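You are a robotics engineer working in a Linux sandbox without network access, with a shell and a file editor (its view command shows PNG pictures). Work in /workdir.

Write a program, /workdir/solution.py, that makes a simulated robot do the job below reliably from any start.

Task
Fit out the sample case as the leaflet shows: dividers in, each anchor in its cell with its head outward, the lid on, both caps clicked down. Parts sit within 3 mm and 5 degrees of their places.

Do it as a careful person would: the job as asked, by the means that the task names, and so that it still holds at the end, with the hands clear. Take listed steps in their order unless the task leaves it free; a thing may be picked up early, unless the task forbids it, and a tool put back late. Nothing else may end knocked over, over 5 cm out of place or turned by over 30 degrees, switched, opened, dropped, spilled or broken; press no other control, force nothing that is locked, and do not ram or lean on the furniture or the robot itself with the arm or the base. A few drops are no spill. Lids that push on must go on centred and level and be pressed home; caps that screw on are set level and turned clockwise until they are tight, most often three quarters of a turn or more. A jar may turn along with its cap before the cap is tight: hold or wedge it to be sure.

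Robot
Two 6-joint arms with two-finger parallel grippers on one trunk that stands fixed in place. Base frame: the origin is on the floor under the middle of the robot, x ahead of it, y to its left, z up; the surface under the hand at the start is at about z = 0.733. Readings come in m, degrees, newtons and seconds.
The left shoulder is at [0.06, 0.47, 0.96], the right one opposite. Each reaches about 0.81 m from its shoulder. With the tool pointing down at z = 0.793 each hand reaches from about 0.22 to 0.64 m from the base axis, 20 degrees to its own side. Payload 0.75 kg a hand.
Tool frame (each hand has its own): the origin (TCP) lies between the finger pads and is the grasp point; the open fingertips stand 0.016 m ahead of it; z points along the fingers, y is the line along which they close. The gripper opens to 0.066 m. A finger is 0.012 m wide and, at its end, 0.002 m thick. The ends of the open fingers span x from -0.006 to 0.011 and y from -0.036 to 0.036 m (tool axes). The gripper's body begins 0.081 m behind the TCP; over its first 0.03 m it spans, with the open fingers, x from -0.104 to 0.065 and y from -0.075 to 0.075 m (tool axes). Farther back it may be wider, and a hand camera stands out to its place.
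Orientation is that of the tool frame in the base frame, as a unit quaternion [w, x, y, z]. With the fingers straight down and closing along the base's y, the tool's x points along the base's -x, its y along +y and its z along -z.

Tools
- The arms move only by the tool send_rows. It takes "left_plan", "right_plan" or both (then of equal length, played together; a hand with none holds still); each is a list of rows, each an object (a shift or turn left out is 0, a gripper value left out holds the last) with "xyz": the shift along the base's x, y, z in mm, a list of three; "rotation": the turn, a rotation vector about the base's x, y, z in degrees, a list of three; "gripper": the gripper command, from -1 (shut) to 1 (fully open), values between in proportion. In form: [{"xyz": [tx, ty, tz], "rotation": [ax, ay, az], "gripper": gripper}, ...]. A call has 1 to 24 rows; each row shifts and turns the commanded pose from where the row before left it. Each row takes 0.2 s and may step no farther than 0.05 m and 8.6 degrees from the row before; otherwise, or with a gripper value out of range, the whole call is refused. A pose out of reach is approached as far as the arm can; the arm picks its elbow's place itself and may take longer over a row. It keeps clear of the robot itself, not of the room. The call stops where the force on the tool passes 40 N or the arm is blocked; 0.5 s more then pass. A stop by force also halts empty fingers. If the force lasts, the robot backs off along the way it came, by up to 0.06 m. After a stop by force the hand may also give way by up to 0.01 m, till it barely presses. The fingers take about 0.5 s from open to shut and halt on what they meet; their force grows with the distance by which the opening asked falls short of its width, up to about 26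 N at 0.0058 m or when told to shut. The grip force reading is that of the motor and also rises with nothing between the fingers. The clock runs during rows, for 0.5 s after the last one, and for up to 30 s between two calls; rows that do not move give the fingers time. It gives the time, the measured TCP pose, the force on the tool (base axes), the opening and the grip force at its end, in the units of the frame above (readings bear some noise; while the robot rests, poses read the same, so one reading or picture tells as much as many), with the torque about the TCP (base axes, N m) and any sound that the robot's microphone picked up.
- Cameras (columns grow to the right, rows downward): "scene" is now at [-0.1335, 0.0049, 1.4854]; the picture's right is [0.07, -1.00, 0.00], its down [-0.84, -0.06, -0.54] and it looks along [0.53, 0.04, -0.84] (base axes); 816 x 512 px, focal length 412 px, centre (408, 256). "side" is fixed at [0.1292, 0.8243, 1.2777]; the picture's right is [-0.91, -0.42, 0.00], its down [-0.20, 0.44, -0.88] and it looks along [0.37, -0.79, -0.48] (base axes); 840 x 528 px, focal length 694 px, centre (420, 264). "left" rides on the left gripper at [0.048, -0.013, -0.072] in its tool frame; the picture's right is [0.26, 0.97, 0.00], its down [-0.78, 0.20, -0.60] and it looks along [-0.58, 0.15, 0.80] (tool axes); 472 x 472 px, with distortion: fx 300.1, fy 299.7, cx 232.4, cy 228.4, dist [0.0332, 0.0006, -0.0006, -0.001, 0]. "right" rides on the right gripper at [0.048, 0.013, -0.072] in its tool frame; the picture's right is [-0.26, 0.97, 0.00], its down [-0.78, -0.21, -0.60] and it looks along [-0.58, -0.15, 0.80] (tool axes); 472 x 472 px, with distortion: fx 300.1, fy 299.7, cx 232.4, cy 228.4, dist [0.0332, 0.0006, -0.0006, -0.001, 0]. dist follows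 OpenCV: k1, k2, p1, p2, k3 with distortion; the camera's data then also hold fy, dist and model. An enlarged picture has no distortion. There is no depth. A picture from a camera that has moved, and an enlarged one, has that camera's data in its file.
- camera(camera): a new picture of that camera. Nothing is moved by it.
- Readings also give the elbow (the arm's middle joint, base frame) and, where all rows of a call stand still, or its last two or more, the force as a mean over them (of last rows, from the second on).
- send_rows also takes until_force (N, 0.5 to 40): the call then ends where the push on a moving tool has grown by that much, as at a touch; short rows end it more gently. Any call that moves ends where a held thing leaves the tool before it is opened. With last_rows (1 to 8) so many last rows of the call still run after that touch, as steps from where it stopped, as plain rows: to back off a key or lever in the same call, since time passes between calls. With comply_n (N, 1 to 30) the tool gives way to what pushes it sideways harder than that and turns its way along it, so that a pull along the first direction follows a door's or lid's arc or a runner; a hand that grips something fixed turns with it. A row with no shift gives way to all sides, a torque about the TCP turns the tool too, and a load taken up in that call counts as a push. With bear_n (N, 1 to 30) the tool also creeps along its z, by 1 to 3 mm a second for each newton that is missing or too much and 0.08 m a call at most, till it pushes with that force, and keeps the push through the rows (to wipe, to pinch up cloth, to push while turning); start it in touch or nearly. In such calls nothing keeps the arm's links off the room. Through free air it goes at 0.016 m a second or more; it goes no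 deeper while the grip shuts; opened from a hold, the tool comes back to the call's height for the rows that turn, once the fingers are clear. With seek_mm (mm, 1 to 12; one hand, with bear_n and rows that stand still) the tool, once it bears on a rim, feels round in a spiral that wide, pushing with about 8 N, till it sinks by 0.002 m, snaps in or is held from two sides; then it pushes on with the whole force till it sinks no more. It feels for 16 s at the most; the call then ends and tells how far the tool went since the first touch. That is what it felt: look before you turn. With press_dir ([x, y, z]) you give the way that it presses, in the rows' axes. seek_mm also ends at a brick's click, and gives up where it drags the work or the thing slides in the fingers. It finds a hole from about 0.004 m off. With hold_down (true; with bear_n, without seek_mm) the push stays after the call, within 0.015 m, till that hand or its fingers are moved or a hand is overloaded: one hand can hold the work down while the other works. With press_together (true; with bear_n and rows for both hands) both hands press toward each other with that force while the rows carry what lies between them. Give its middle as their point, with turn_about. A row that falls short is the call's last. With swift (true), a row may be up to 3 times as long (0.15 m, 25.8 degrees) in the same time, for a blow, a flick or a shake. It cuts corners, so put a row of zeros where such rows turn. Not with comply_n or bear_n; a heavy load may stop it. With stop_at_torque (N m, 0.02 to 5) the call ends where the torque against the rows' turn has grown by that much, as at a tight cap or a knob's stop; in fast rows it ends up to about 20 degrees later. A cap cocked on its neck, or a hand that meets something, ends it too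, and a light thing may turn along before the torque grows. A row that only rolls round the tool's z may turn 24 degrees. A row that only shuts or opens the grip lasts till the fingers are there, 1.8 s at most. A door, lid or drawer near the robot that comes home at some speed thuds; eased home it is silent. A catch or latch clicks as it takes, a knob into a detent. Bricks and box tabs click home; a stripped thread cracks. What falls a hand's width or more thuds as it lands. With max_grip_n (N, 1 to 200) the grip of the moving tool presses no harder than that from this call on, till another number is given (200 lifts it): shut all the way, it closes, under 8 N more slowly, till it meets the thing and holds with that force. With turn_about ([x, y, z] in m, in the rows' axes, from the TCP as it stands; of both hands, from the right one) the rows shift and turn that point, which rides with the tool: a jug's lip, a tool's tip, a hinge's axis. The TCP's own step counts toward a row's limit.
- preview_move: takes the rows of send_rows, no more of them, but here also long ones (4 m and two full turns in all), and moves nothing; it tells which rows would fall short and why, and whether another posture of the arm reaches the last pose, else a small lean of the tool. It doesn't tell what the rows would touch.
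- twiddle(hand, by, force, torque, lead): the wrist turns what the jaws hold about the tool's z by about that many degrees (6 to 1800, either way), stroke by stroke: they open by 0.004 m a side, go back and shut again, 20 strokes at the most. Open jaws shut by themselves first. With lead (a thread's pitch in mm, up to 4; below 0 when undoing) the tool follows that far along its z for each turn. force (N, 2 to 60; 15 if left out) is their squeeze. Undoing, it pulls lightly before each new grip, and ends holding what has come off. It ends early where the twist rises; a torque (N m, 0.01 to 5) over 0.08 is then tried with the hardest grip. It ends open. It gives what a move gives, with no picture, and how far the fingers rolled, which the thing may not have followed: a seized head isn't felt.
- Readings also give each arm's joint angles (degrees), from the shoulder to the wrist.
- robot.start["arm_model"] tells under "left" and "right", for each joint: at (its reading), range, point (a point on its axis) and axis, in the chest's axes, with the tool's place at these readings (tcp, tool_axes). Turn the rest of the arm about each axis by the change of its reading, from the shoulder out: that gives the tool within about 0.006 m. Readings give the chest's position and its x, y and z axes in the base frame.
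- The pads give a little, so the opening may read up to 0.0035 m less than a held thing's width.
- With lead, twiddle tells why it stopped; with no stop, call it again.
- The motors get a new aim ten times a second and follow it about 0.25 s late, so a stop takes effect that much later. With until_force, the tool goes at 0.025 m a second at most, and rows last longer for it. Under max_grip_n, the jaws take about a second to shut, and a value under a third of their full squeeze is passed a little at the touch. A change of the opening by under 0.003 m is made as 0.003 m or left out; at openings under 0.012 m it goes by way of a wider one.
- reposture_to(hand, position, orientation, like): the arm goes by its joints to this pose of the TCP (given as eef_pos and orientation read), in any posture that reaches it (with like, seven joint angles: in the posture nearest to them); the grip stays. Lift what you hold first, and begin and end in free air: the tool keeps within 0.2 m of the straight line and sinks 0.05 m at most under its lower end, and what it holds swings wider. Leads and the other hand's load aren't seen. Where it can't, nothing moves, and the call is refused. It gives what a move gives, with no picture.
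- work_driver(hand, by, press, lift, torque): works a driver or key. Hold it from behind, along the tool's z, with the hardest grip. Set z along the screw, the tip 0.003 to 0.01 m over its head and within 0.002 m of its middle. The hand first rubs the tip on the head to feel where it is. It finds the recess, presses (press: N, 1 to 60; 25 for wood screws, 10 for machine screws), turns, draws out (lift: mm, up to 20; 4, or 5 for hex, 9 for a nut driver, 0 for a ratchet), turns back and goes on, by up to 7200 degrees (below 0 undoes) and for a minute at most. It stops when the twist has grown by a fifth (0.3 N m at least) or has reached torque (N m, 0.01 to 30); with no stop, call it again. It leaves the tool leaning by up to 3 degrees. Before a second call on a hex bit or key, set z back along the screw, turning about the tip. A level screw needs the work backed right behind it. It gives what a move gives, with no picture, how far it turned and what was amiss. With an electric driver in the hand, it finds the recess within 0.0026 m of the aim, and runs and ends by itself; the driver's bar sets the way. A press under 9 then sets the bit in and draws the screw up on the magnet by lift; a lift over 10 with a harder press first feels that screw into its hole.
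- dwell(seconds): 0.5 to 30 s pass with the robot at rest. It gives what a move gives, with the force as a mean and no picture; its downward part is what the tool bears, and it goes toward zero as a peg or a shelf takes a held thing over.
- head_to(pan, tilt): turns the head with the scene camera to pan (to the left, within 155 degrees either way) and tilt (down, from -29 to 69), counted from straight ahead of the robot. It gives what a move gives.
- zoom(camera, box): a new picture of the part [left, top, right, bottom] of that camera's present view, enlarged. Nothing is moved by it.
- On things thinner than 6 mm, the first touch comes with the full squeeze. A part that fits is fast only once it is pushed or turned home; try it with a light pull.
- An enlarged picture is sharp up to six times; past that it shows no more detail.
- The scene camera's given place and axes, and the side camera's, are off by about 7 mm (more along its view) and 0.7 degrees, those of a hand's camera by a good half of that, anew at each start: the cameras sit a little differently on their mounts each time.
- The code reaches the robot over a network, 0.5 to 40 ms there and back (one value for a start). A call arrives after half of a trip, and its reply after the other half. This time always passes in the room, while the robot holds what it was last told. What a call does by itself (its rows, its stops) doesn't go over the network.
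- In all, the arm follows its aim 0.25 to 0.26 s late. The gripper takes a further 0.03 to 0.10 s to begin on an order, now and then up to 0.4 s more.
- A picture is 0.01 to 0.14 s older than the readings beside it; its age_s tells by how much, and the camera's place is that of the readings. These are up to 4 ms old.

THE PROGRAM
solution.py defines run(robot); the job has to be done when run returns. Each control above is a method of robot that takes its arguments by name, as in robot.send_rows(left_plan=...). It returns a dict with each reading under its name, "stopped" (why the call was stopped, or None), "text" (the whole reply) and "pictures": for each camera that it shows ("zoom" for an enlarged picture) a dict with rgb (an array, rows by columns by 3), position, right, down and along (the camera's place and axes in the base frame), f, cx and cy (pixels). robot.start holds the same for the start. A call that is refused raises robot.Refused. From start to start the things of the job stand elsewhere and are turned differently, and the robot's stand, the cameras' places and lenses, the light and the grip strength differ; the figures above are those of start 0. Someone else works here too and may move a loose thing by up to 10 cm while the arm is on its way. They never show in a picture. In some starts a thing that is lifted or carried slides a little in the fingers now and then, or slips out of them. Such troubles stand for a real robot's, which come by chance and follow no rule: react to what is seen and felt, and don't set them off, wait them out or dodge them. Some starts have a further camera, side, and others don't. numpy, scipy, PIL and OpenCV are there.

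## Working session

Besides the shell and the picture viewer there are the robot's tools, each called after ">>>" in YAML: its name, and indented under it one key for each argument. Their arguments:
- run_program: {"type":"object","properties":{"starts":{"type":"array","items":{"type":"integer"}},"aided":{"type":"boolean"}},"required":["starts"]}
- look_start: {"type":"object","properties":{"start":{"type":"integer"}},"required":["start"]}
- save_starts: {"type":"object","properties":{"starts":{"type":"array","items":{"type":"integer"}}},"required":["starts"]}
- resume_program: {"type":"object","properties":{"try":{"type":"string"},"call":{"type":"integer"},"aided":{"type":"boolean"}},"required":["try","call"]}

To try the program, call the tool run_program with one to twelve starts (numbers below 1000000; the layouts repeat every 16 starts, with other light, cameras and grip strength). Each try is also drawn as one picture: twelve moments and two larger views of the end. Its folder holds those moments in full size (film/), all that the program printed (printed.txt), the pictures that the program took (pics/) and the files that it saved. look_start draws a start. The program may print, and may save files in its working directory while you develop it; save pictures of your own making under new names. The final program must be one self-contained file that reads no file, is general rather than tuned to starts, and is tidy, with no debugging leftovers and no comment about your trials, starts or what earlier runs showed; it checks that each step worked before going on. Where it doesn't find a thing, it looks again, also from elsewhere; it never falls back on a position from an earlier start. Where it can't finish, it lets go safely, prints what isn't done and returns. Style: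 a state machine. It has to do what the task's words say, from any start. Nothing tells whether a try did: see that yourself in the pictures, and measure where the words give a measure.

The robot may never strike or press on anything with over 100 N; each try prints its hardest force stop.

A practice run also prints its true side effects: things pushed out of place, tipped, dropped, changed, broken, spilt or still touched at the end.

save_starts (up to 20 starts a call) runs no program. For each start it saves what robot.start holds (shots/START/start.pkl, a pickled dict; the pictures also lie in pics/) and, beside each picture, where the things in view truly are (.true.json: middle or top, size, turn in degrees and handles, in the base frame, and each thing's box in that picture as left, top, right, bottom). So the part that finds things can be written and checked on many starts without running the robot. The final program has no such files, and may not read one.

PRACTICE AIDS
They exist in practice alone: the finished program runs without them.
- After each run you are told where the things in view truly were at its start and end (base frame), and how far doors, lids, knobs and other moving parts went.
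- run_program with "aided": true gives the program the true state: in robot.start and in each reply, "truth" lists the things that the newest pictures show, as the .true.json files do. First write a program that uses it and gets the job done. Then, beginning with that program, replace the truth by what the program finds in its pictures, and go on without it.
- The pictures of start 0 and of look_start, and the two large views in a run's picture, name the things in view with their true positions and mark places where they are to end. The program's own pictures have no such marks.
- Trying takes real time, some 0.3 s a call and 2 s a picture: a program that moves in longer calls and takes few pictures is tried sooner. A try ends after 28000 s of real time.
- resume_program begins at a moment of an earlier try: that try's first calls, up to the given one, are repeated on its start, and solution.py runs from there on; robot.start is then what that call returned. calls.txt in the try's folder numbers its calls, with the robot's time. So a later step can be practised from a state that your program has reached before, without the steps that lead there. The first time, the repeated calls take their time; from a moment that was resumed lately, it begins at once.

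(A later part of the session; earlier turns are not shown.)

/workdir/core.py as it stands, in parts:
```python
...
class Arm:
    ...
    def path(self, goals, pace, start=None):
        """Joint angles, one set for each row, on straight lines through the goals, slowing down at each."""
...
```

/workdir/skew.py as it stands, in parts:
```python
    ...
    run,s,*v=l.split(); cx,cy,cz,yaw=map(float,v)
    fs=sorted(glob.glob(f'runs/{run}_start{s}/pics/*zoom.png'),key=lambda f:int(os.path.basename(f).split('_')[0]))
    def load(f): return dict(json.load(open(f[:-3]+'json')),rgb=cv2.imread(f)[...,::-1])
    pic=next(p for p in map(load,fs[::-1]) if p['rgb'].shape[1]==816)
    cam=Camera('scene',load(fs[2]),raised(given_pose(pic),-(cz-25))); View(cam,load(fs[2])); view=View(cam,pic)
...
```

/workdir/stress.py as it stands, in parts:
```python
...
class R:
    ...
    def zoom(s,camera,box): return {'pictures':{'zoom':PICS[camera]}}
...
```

View /workdir/tmp/ends_a.png

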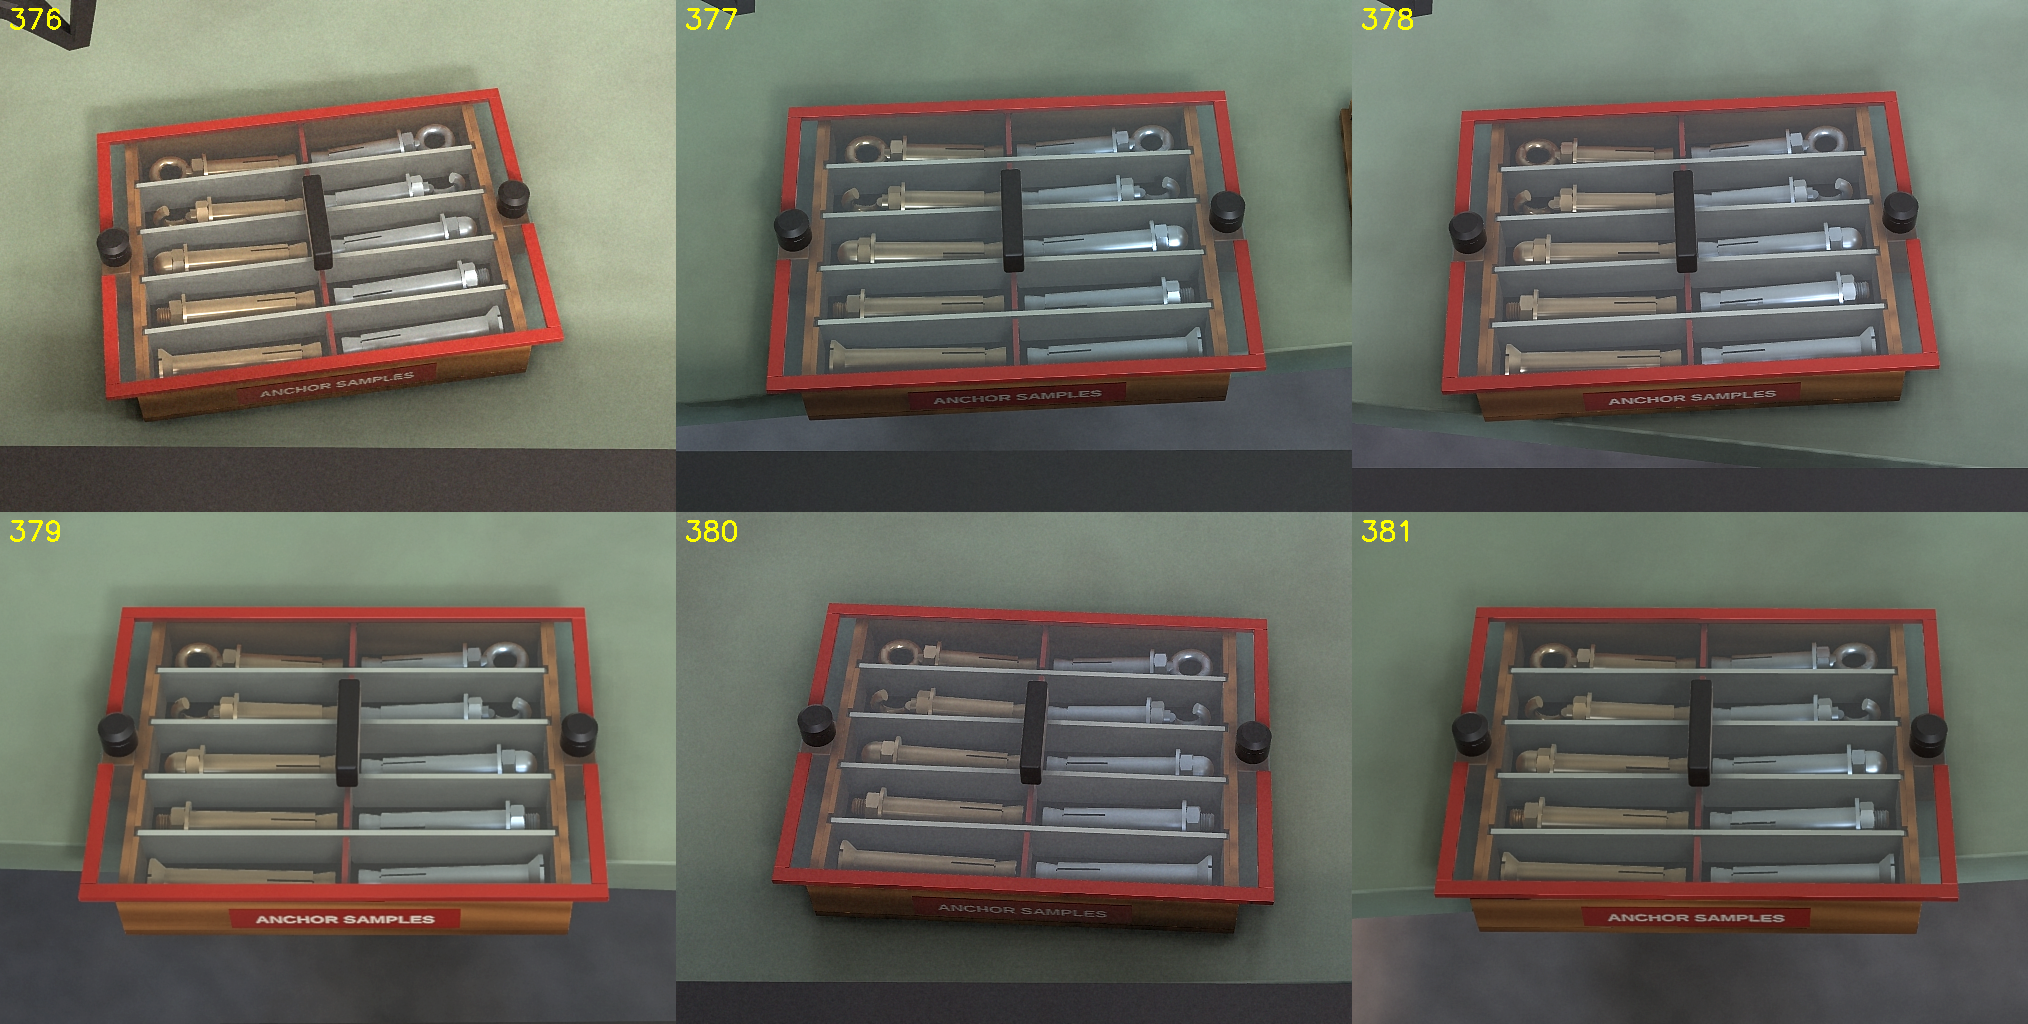

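View /workdir/tmp/ends_b.png

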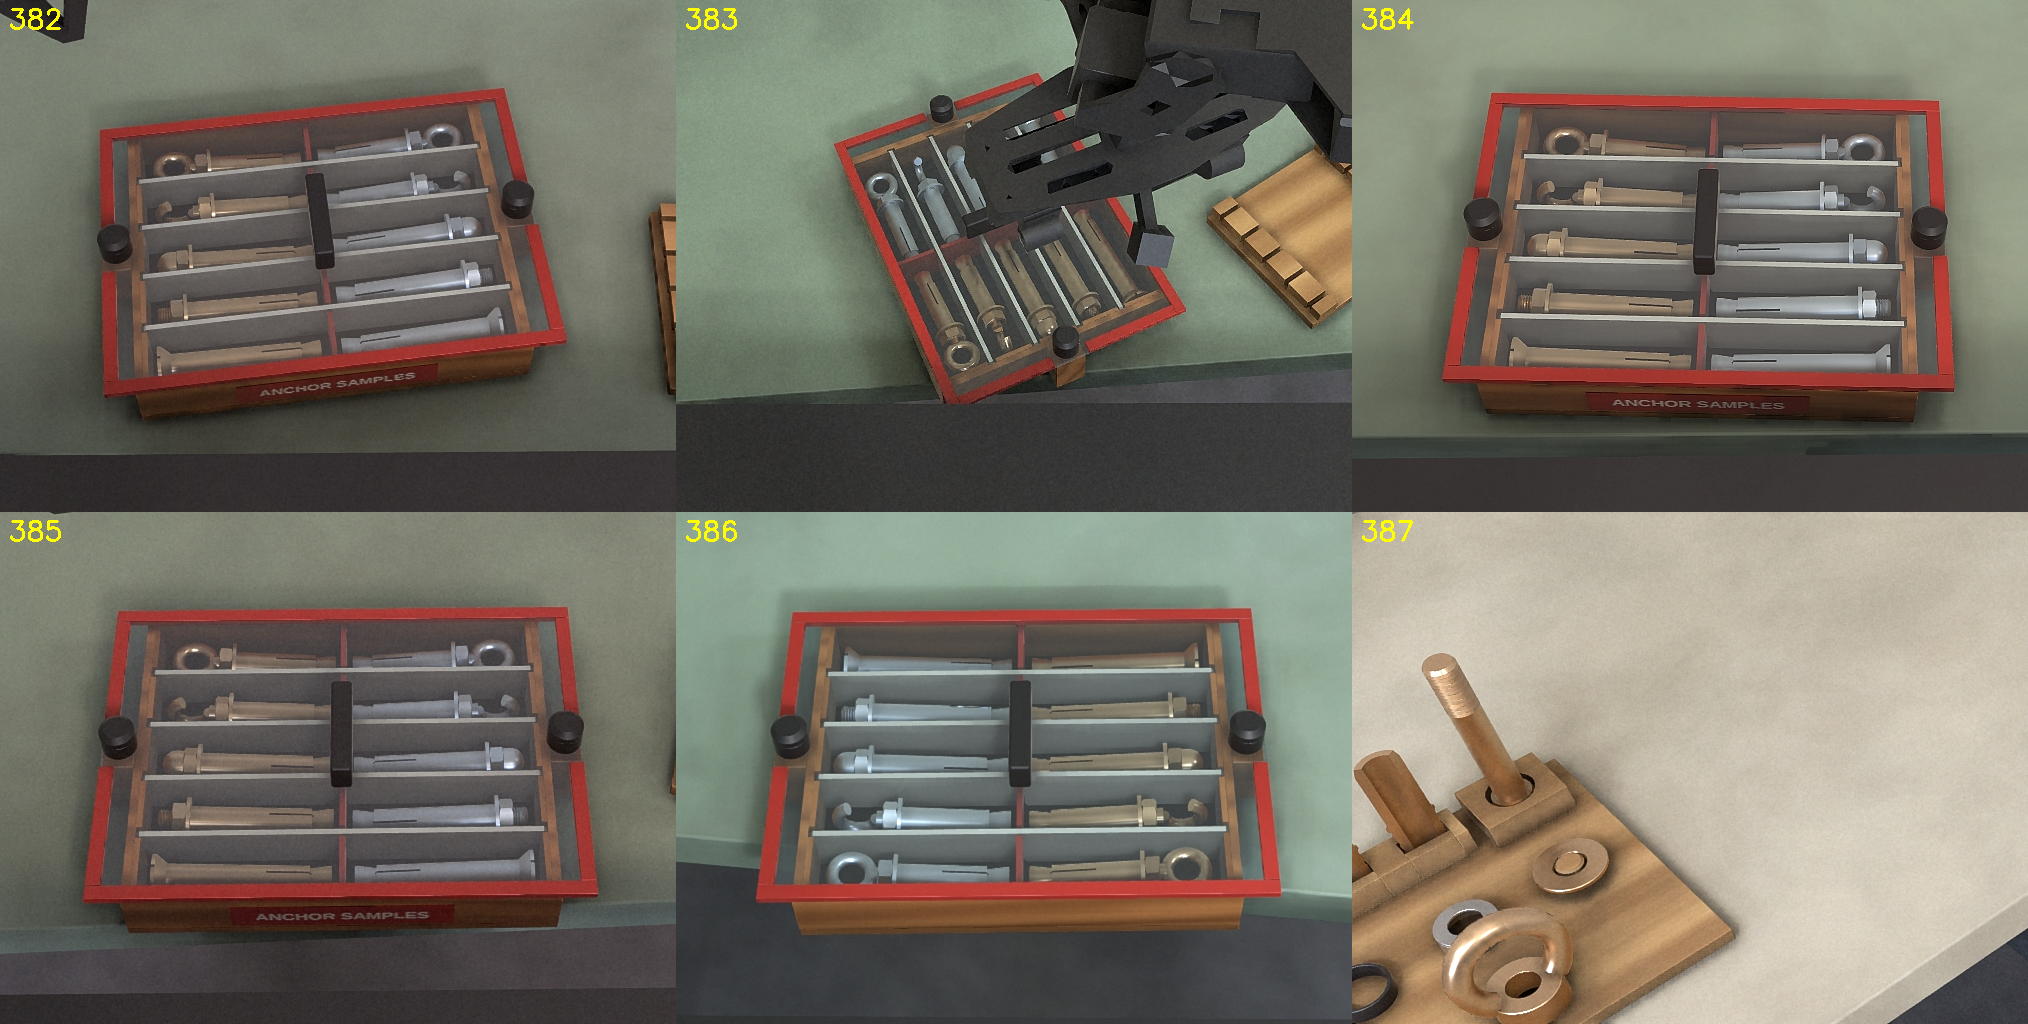

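```bash
cd /workdir && ./py - <<'E'
import glob,os,cv2,numpy as np
for s in (380,383,385):
    L=[l.split() for l in open(f'runs/081_start{s}/calls.txt')]; out=[]; n=0
    for l in L:
        if l[3]=='zoom': n+=1
        else:
            if n>=7: out.append((int(l[0])-n,n,l[1]))
            n=0
    print(s,out)
fs=sorted(glob.glob('runs/081_start383/pics/*.png'),key=lambda f:int(os.path.basename(f).split('_')[0]))
ims=[cv2.resize(cv2.imread(f),(900,900),interpolation=cv2.INTER_CUBIC) for f in fs[-2:]]
cv2.imwrite('tmp/m383.png',np.uint8(np.clip(np.hstack(ims)*1.25,0,255)))
E
sed "s/for p in map(load,fs\[::-1\])/for p in map(load,fs[::-1][int(os.environ.get('BACK',0)):])/" skew.py > tmp/skew2.py; for b in 3 6 9 12 15 18; do echo "081 383 361 42 764 25" | BACK=$b PYTHONPATH=. ./py tmp/skew2.py; done
```

```text
380 [(9, 22, '56.6'), (79, 9, '158.3'), (221, 9, '355.8'), (269, 9, '403.8'), (772, 9, '1109.8'), (942, 9, '1376.0')]
383 [(9, 22, '60.0'), (79, 9, '167.8'), (131, 9, '231.7'), (971, 9, '1421.0')]
385 [(8, 22, '56.7'), (78, 9, '157.7'), (159, 9, '274.1'), (218, 9, '347.1'), (320, 16, '520.0'), (471, 15, '720.3'), (566, 9, '842.0'), (594, 15, '892.7'), (618, 8, '925.1')]Traceback (most recent call last):
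  File "/workdir/tmp/skew2.py", line 3, in <module>
    from core import *
  File "/workdir/core.py", line 12, in <module>
    import cv2
ModuleNotFoundError: No module named 'cv2'
Traceback (most recent call last):
  File "/workdir/tmp/skew2.py", line 3, in <module>
    from core import *
  File "/workdir/core.py", line 12, in <module>
    import cv2
ModuleNotFoundError: No module named 'cv2'
Traceback (most recent call last):
  File "/workdir/tmp/skew2.py", line 3, in <module>
    from core import *
  File "/workdir/core.py", line 12, in <module>
    import cv2
ModuleNotFoundError: No module named 'cv2'
Traceback (most recent call last):
  File "/workdir/tmp/skew2.py", line 3, in <module>
    from core import *
  File "/workdir/core.py", line 12, in <module>
    import cv2
ModuleNotFoundError: No module named 'cv2'
Traceback (most recent call last):
  File "/workdir/tmp/skew2.py", line 3, in <module>
    from core import *
  File "/workdir/core.py", line 12, in <module>
    import cv2
ModuleNotFoundError: No module named 'cv2'
Traceback (most recent call last):
  File "/workdir/tmp/skew2.py", line 3, in <module>
    from core import *
  File "/workdir/core.py", line 12, in <module>
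    import cv2
ModuleNotFoundError: No module named 'cv2'
```

View /workdir/tmp/m383.png

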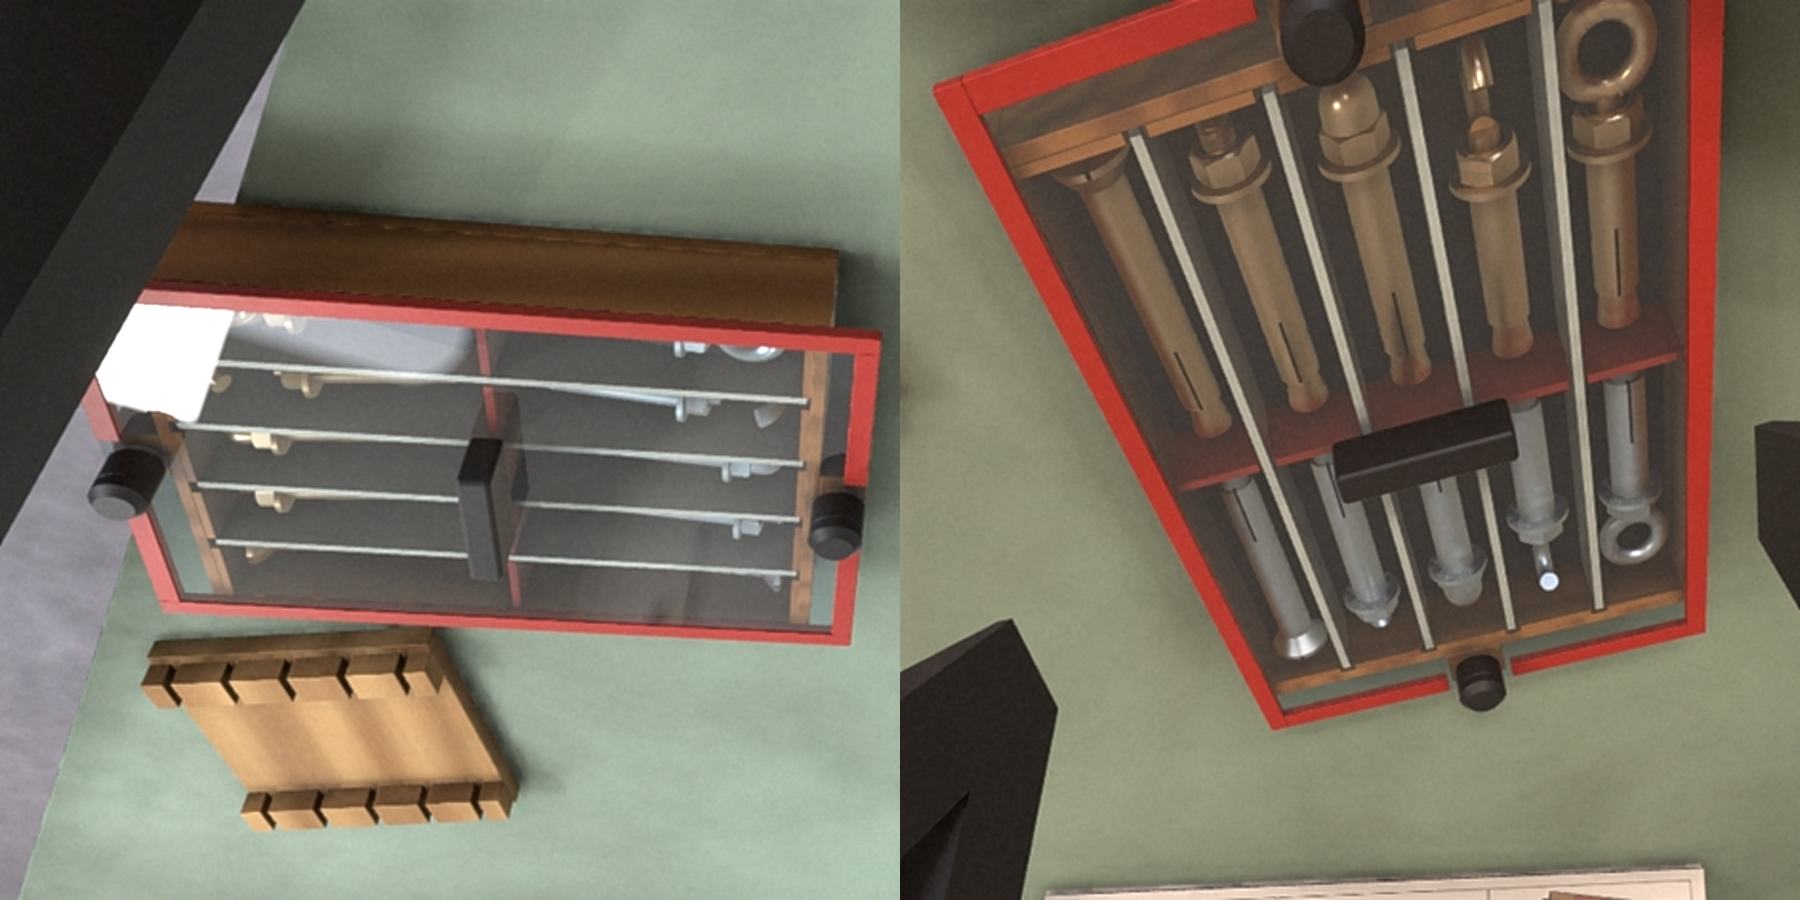

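```bash
cd /workdir && cp tmp/skew2.py skew2.py; for b in 3 6 9 12 15 18; do echo "081 383 361 42 764 25" | BACK=$b ./py skew2.py; done; rm skew2.py
./py - <<'E'
import glob,os,cv2,numpy as np
rows=[]
for s,c in ((383,971),(385,320),(385,566),(380,772)):
    d=f'runs/081_start{s}'; Z=[int(l.split()[0]) for l in open(d+'/calls.txt') if 'zoom' in l]
    F=sorted(glob.glob(d+'/pics/*zoom.png'),key=lambda f:int(os.path.basename(f).split('_')[0])); i=Z.index(c); ims=[]
    before=next(j for j in range(i-1,0,-1) if cv2.imread(F[j]).shape[1]==816)
    for j in (before,i+2,i+5,i+6):
        im=cv2.resize(cv2.imread(F[j]),(440,276),interpolation=cv2.INTER_AREA); cv2.putText(im,f'{s}:{Z[j]}',(5,20),0,.6,(0,255,255),2); ims.append(im)
    rows.append(np.hstack(ims))
cv2.imwrite('tmp/slips.png',np.uint8(np.clip(np.vstack(rows)*1.25,0,255)))
E
cmp solution.py tmp/final_v4.py && echo "solution.py is the tested file"
```

```text
383 fit 0.80 min 0.82 max 1.1 [ 1.1  0.3 -0.1  0.1  0.7 -0.4 -0.6  0.2 -0.5  0.1]
383 fit 0.80 min 0.83 max 1.0 [ 1.   0.2 -0.1  0.2  0.8 -0.6 -0.6  0.2 -0.6 -0.1]
383 fit 0.79 min 0.84 max 1.0 [ 1.   0.3 -0.1  0.2  0.7 -0.6 -0.9  0.2 -0.2 -0.1]
383 fit 0.80 min 0.82 max 1.5 [ 1.5  0.3 -0.1  0.1  0.7 -0.6 -0.7  0.2 -0.6 -0. ]
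383 fit 0.80 min 0.81 max 1.1 [ 1.1  0.2 -0.1  0.2  0.7 -0.6 -0.7  0.2 -0.6 -0.3]
383 fit 0.80 min 0.80 max 1.0 [ 1.   0.2 -0.1  0.2  0.8 -0.3 -0.6  0.2 -0.5 -0.3]
solution.py is the tested file
```

View /workdir/tmp/slips.png

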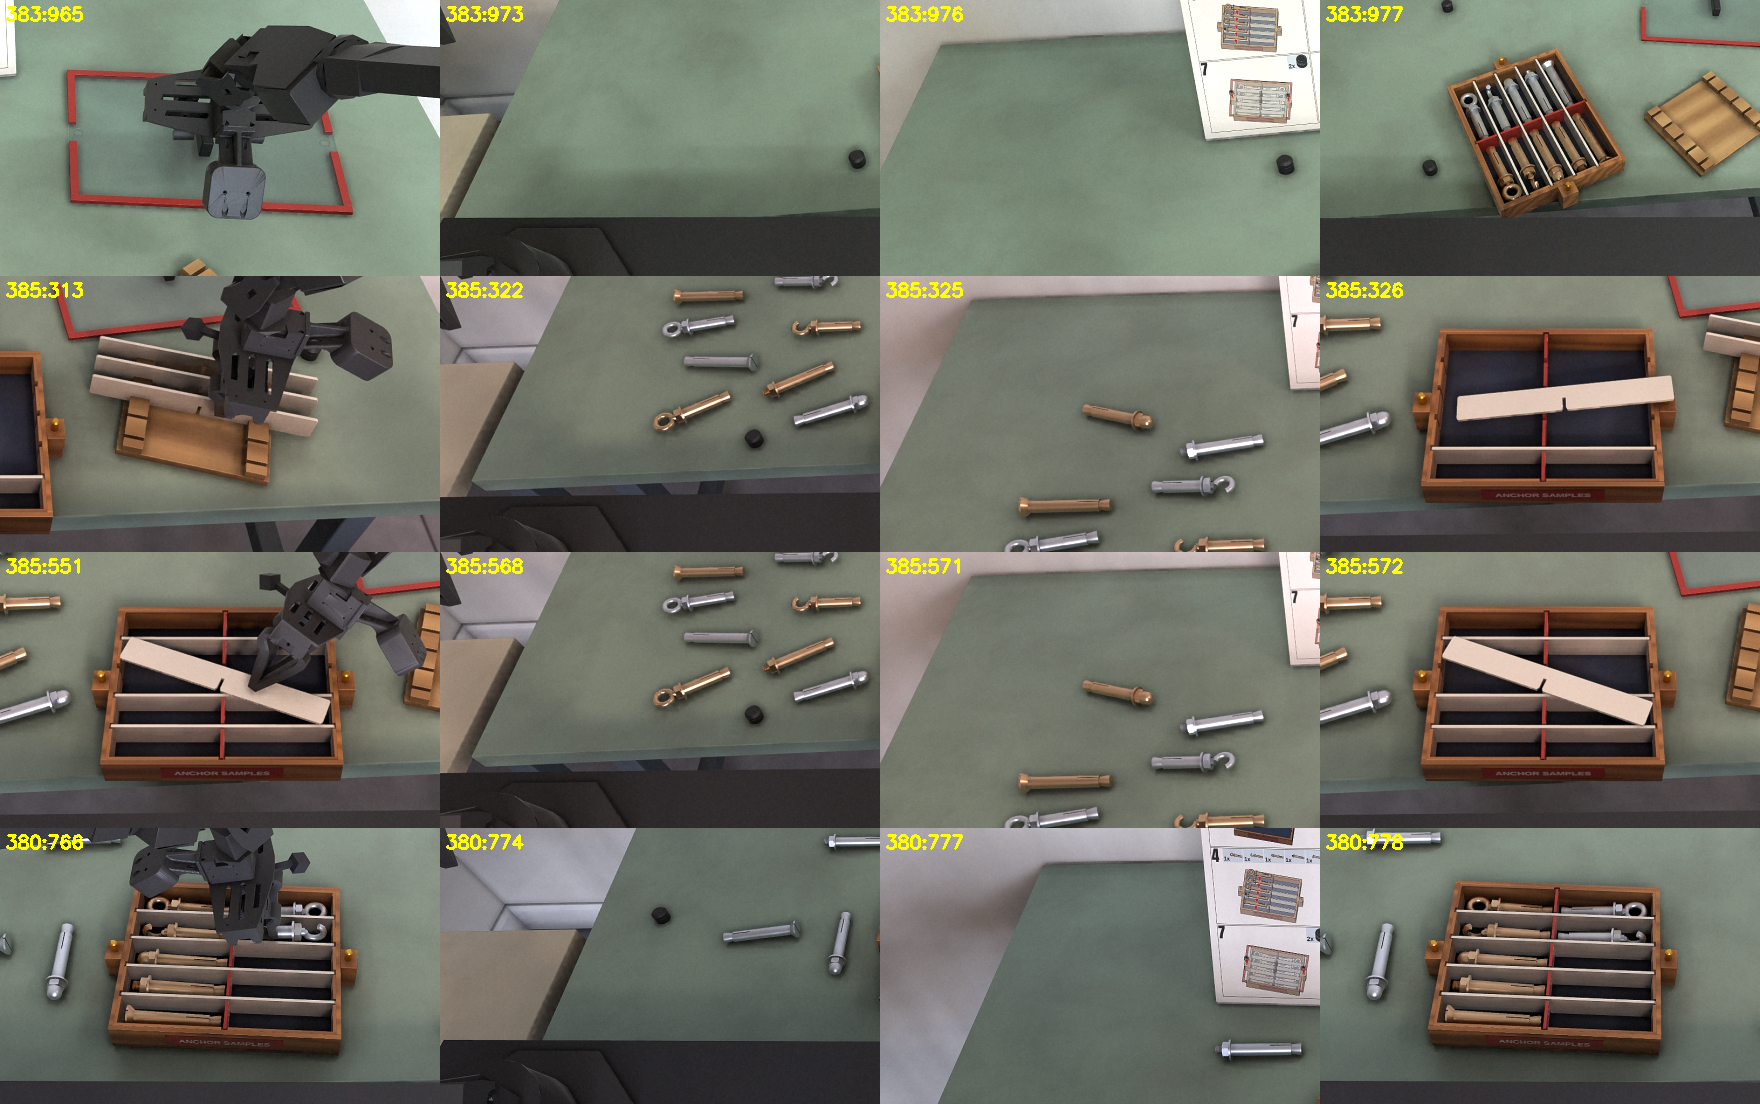

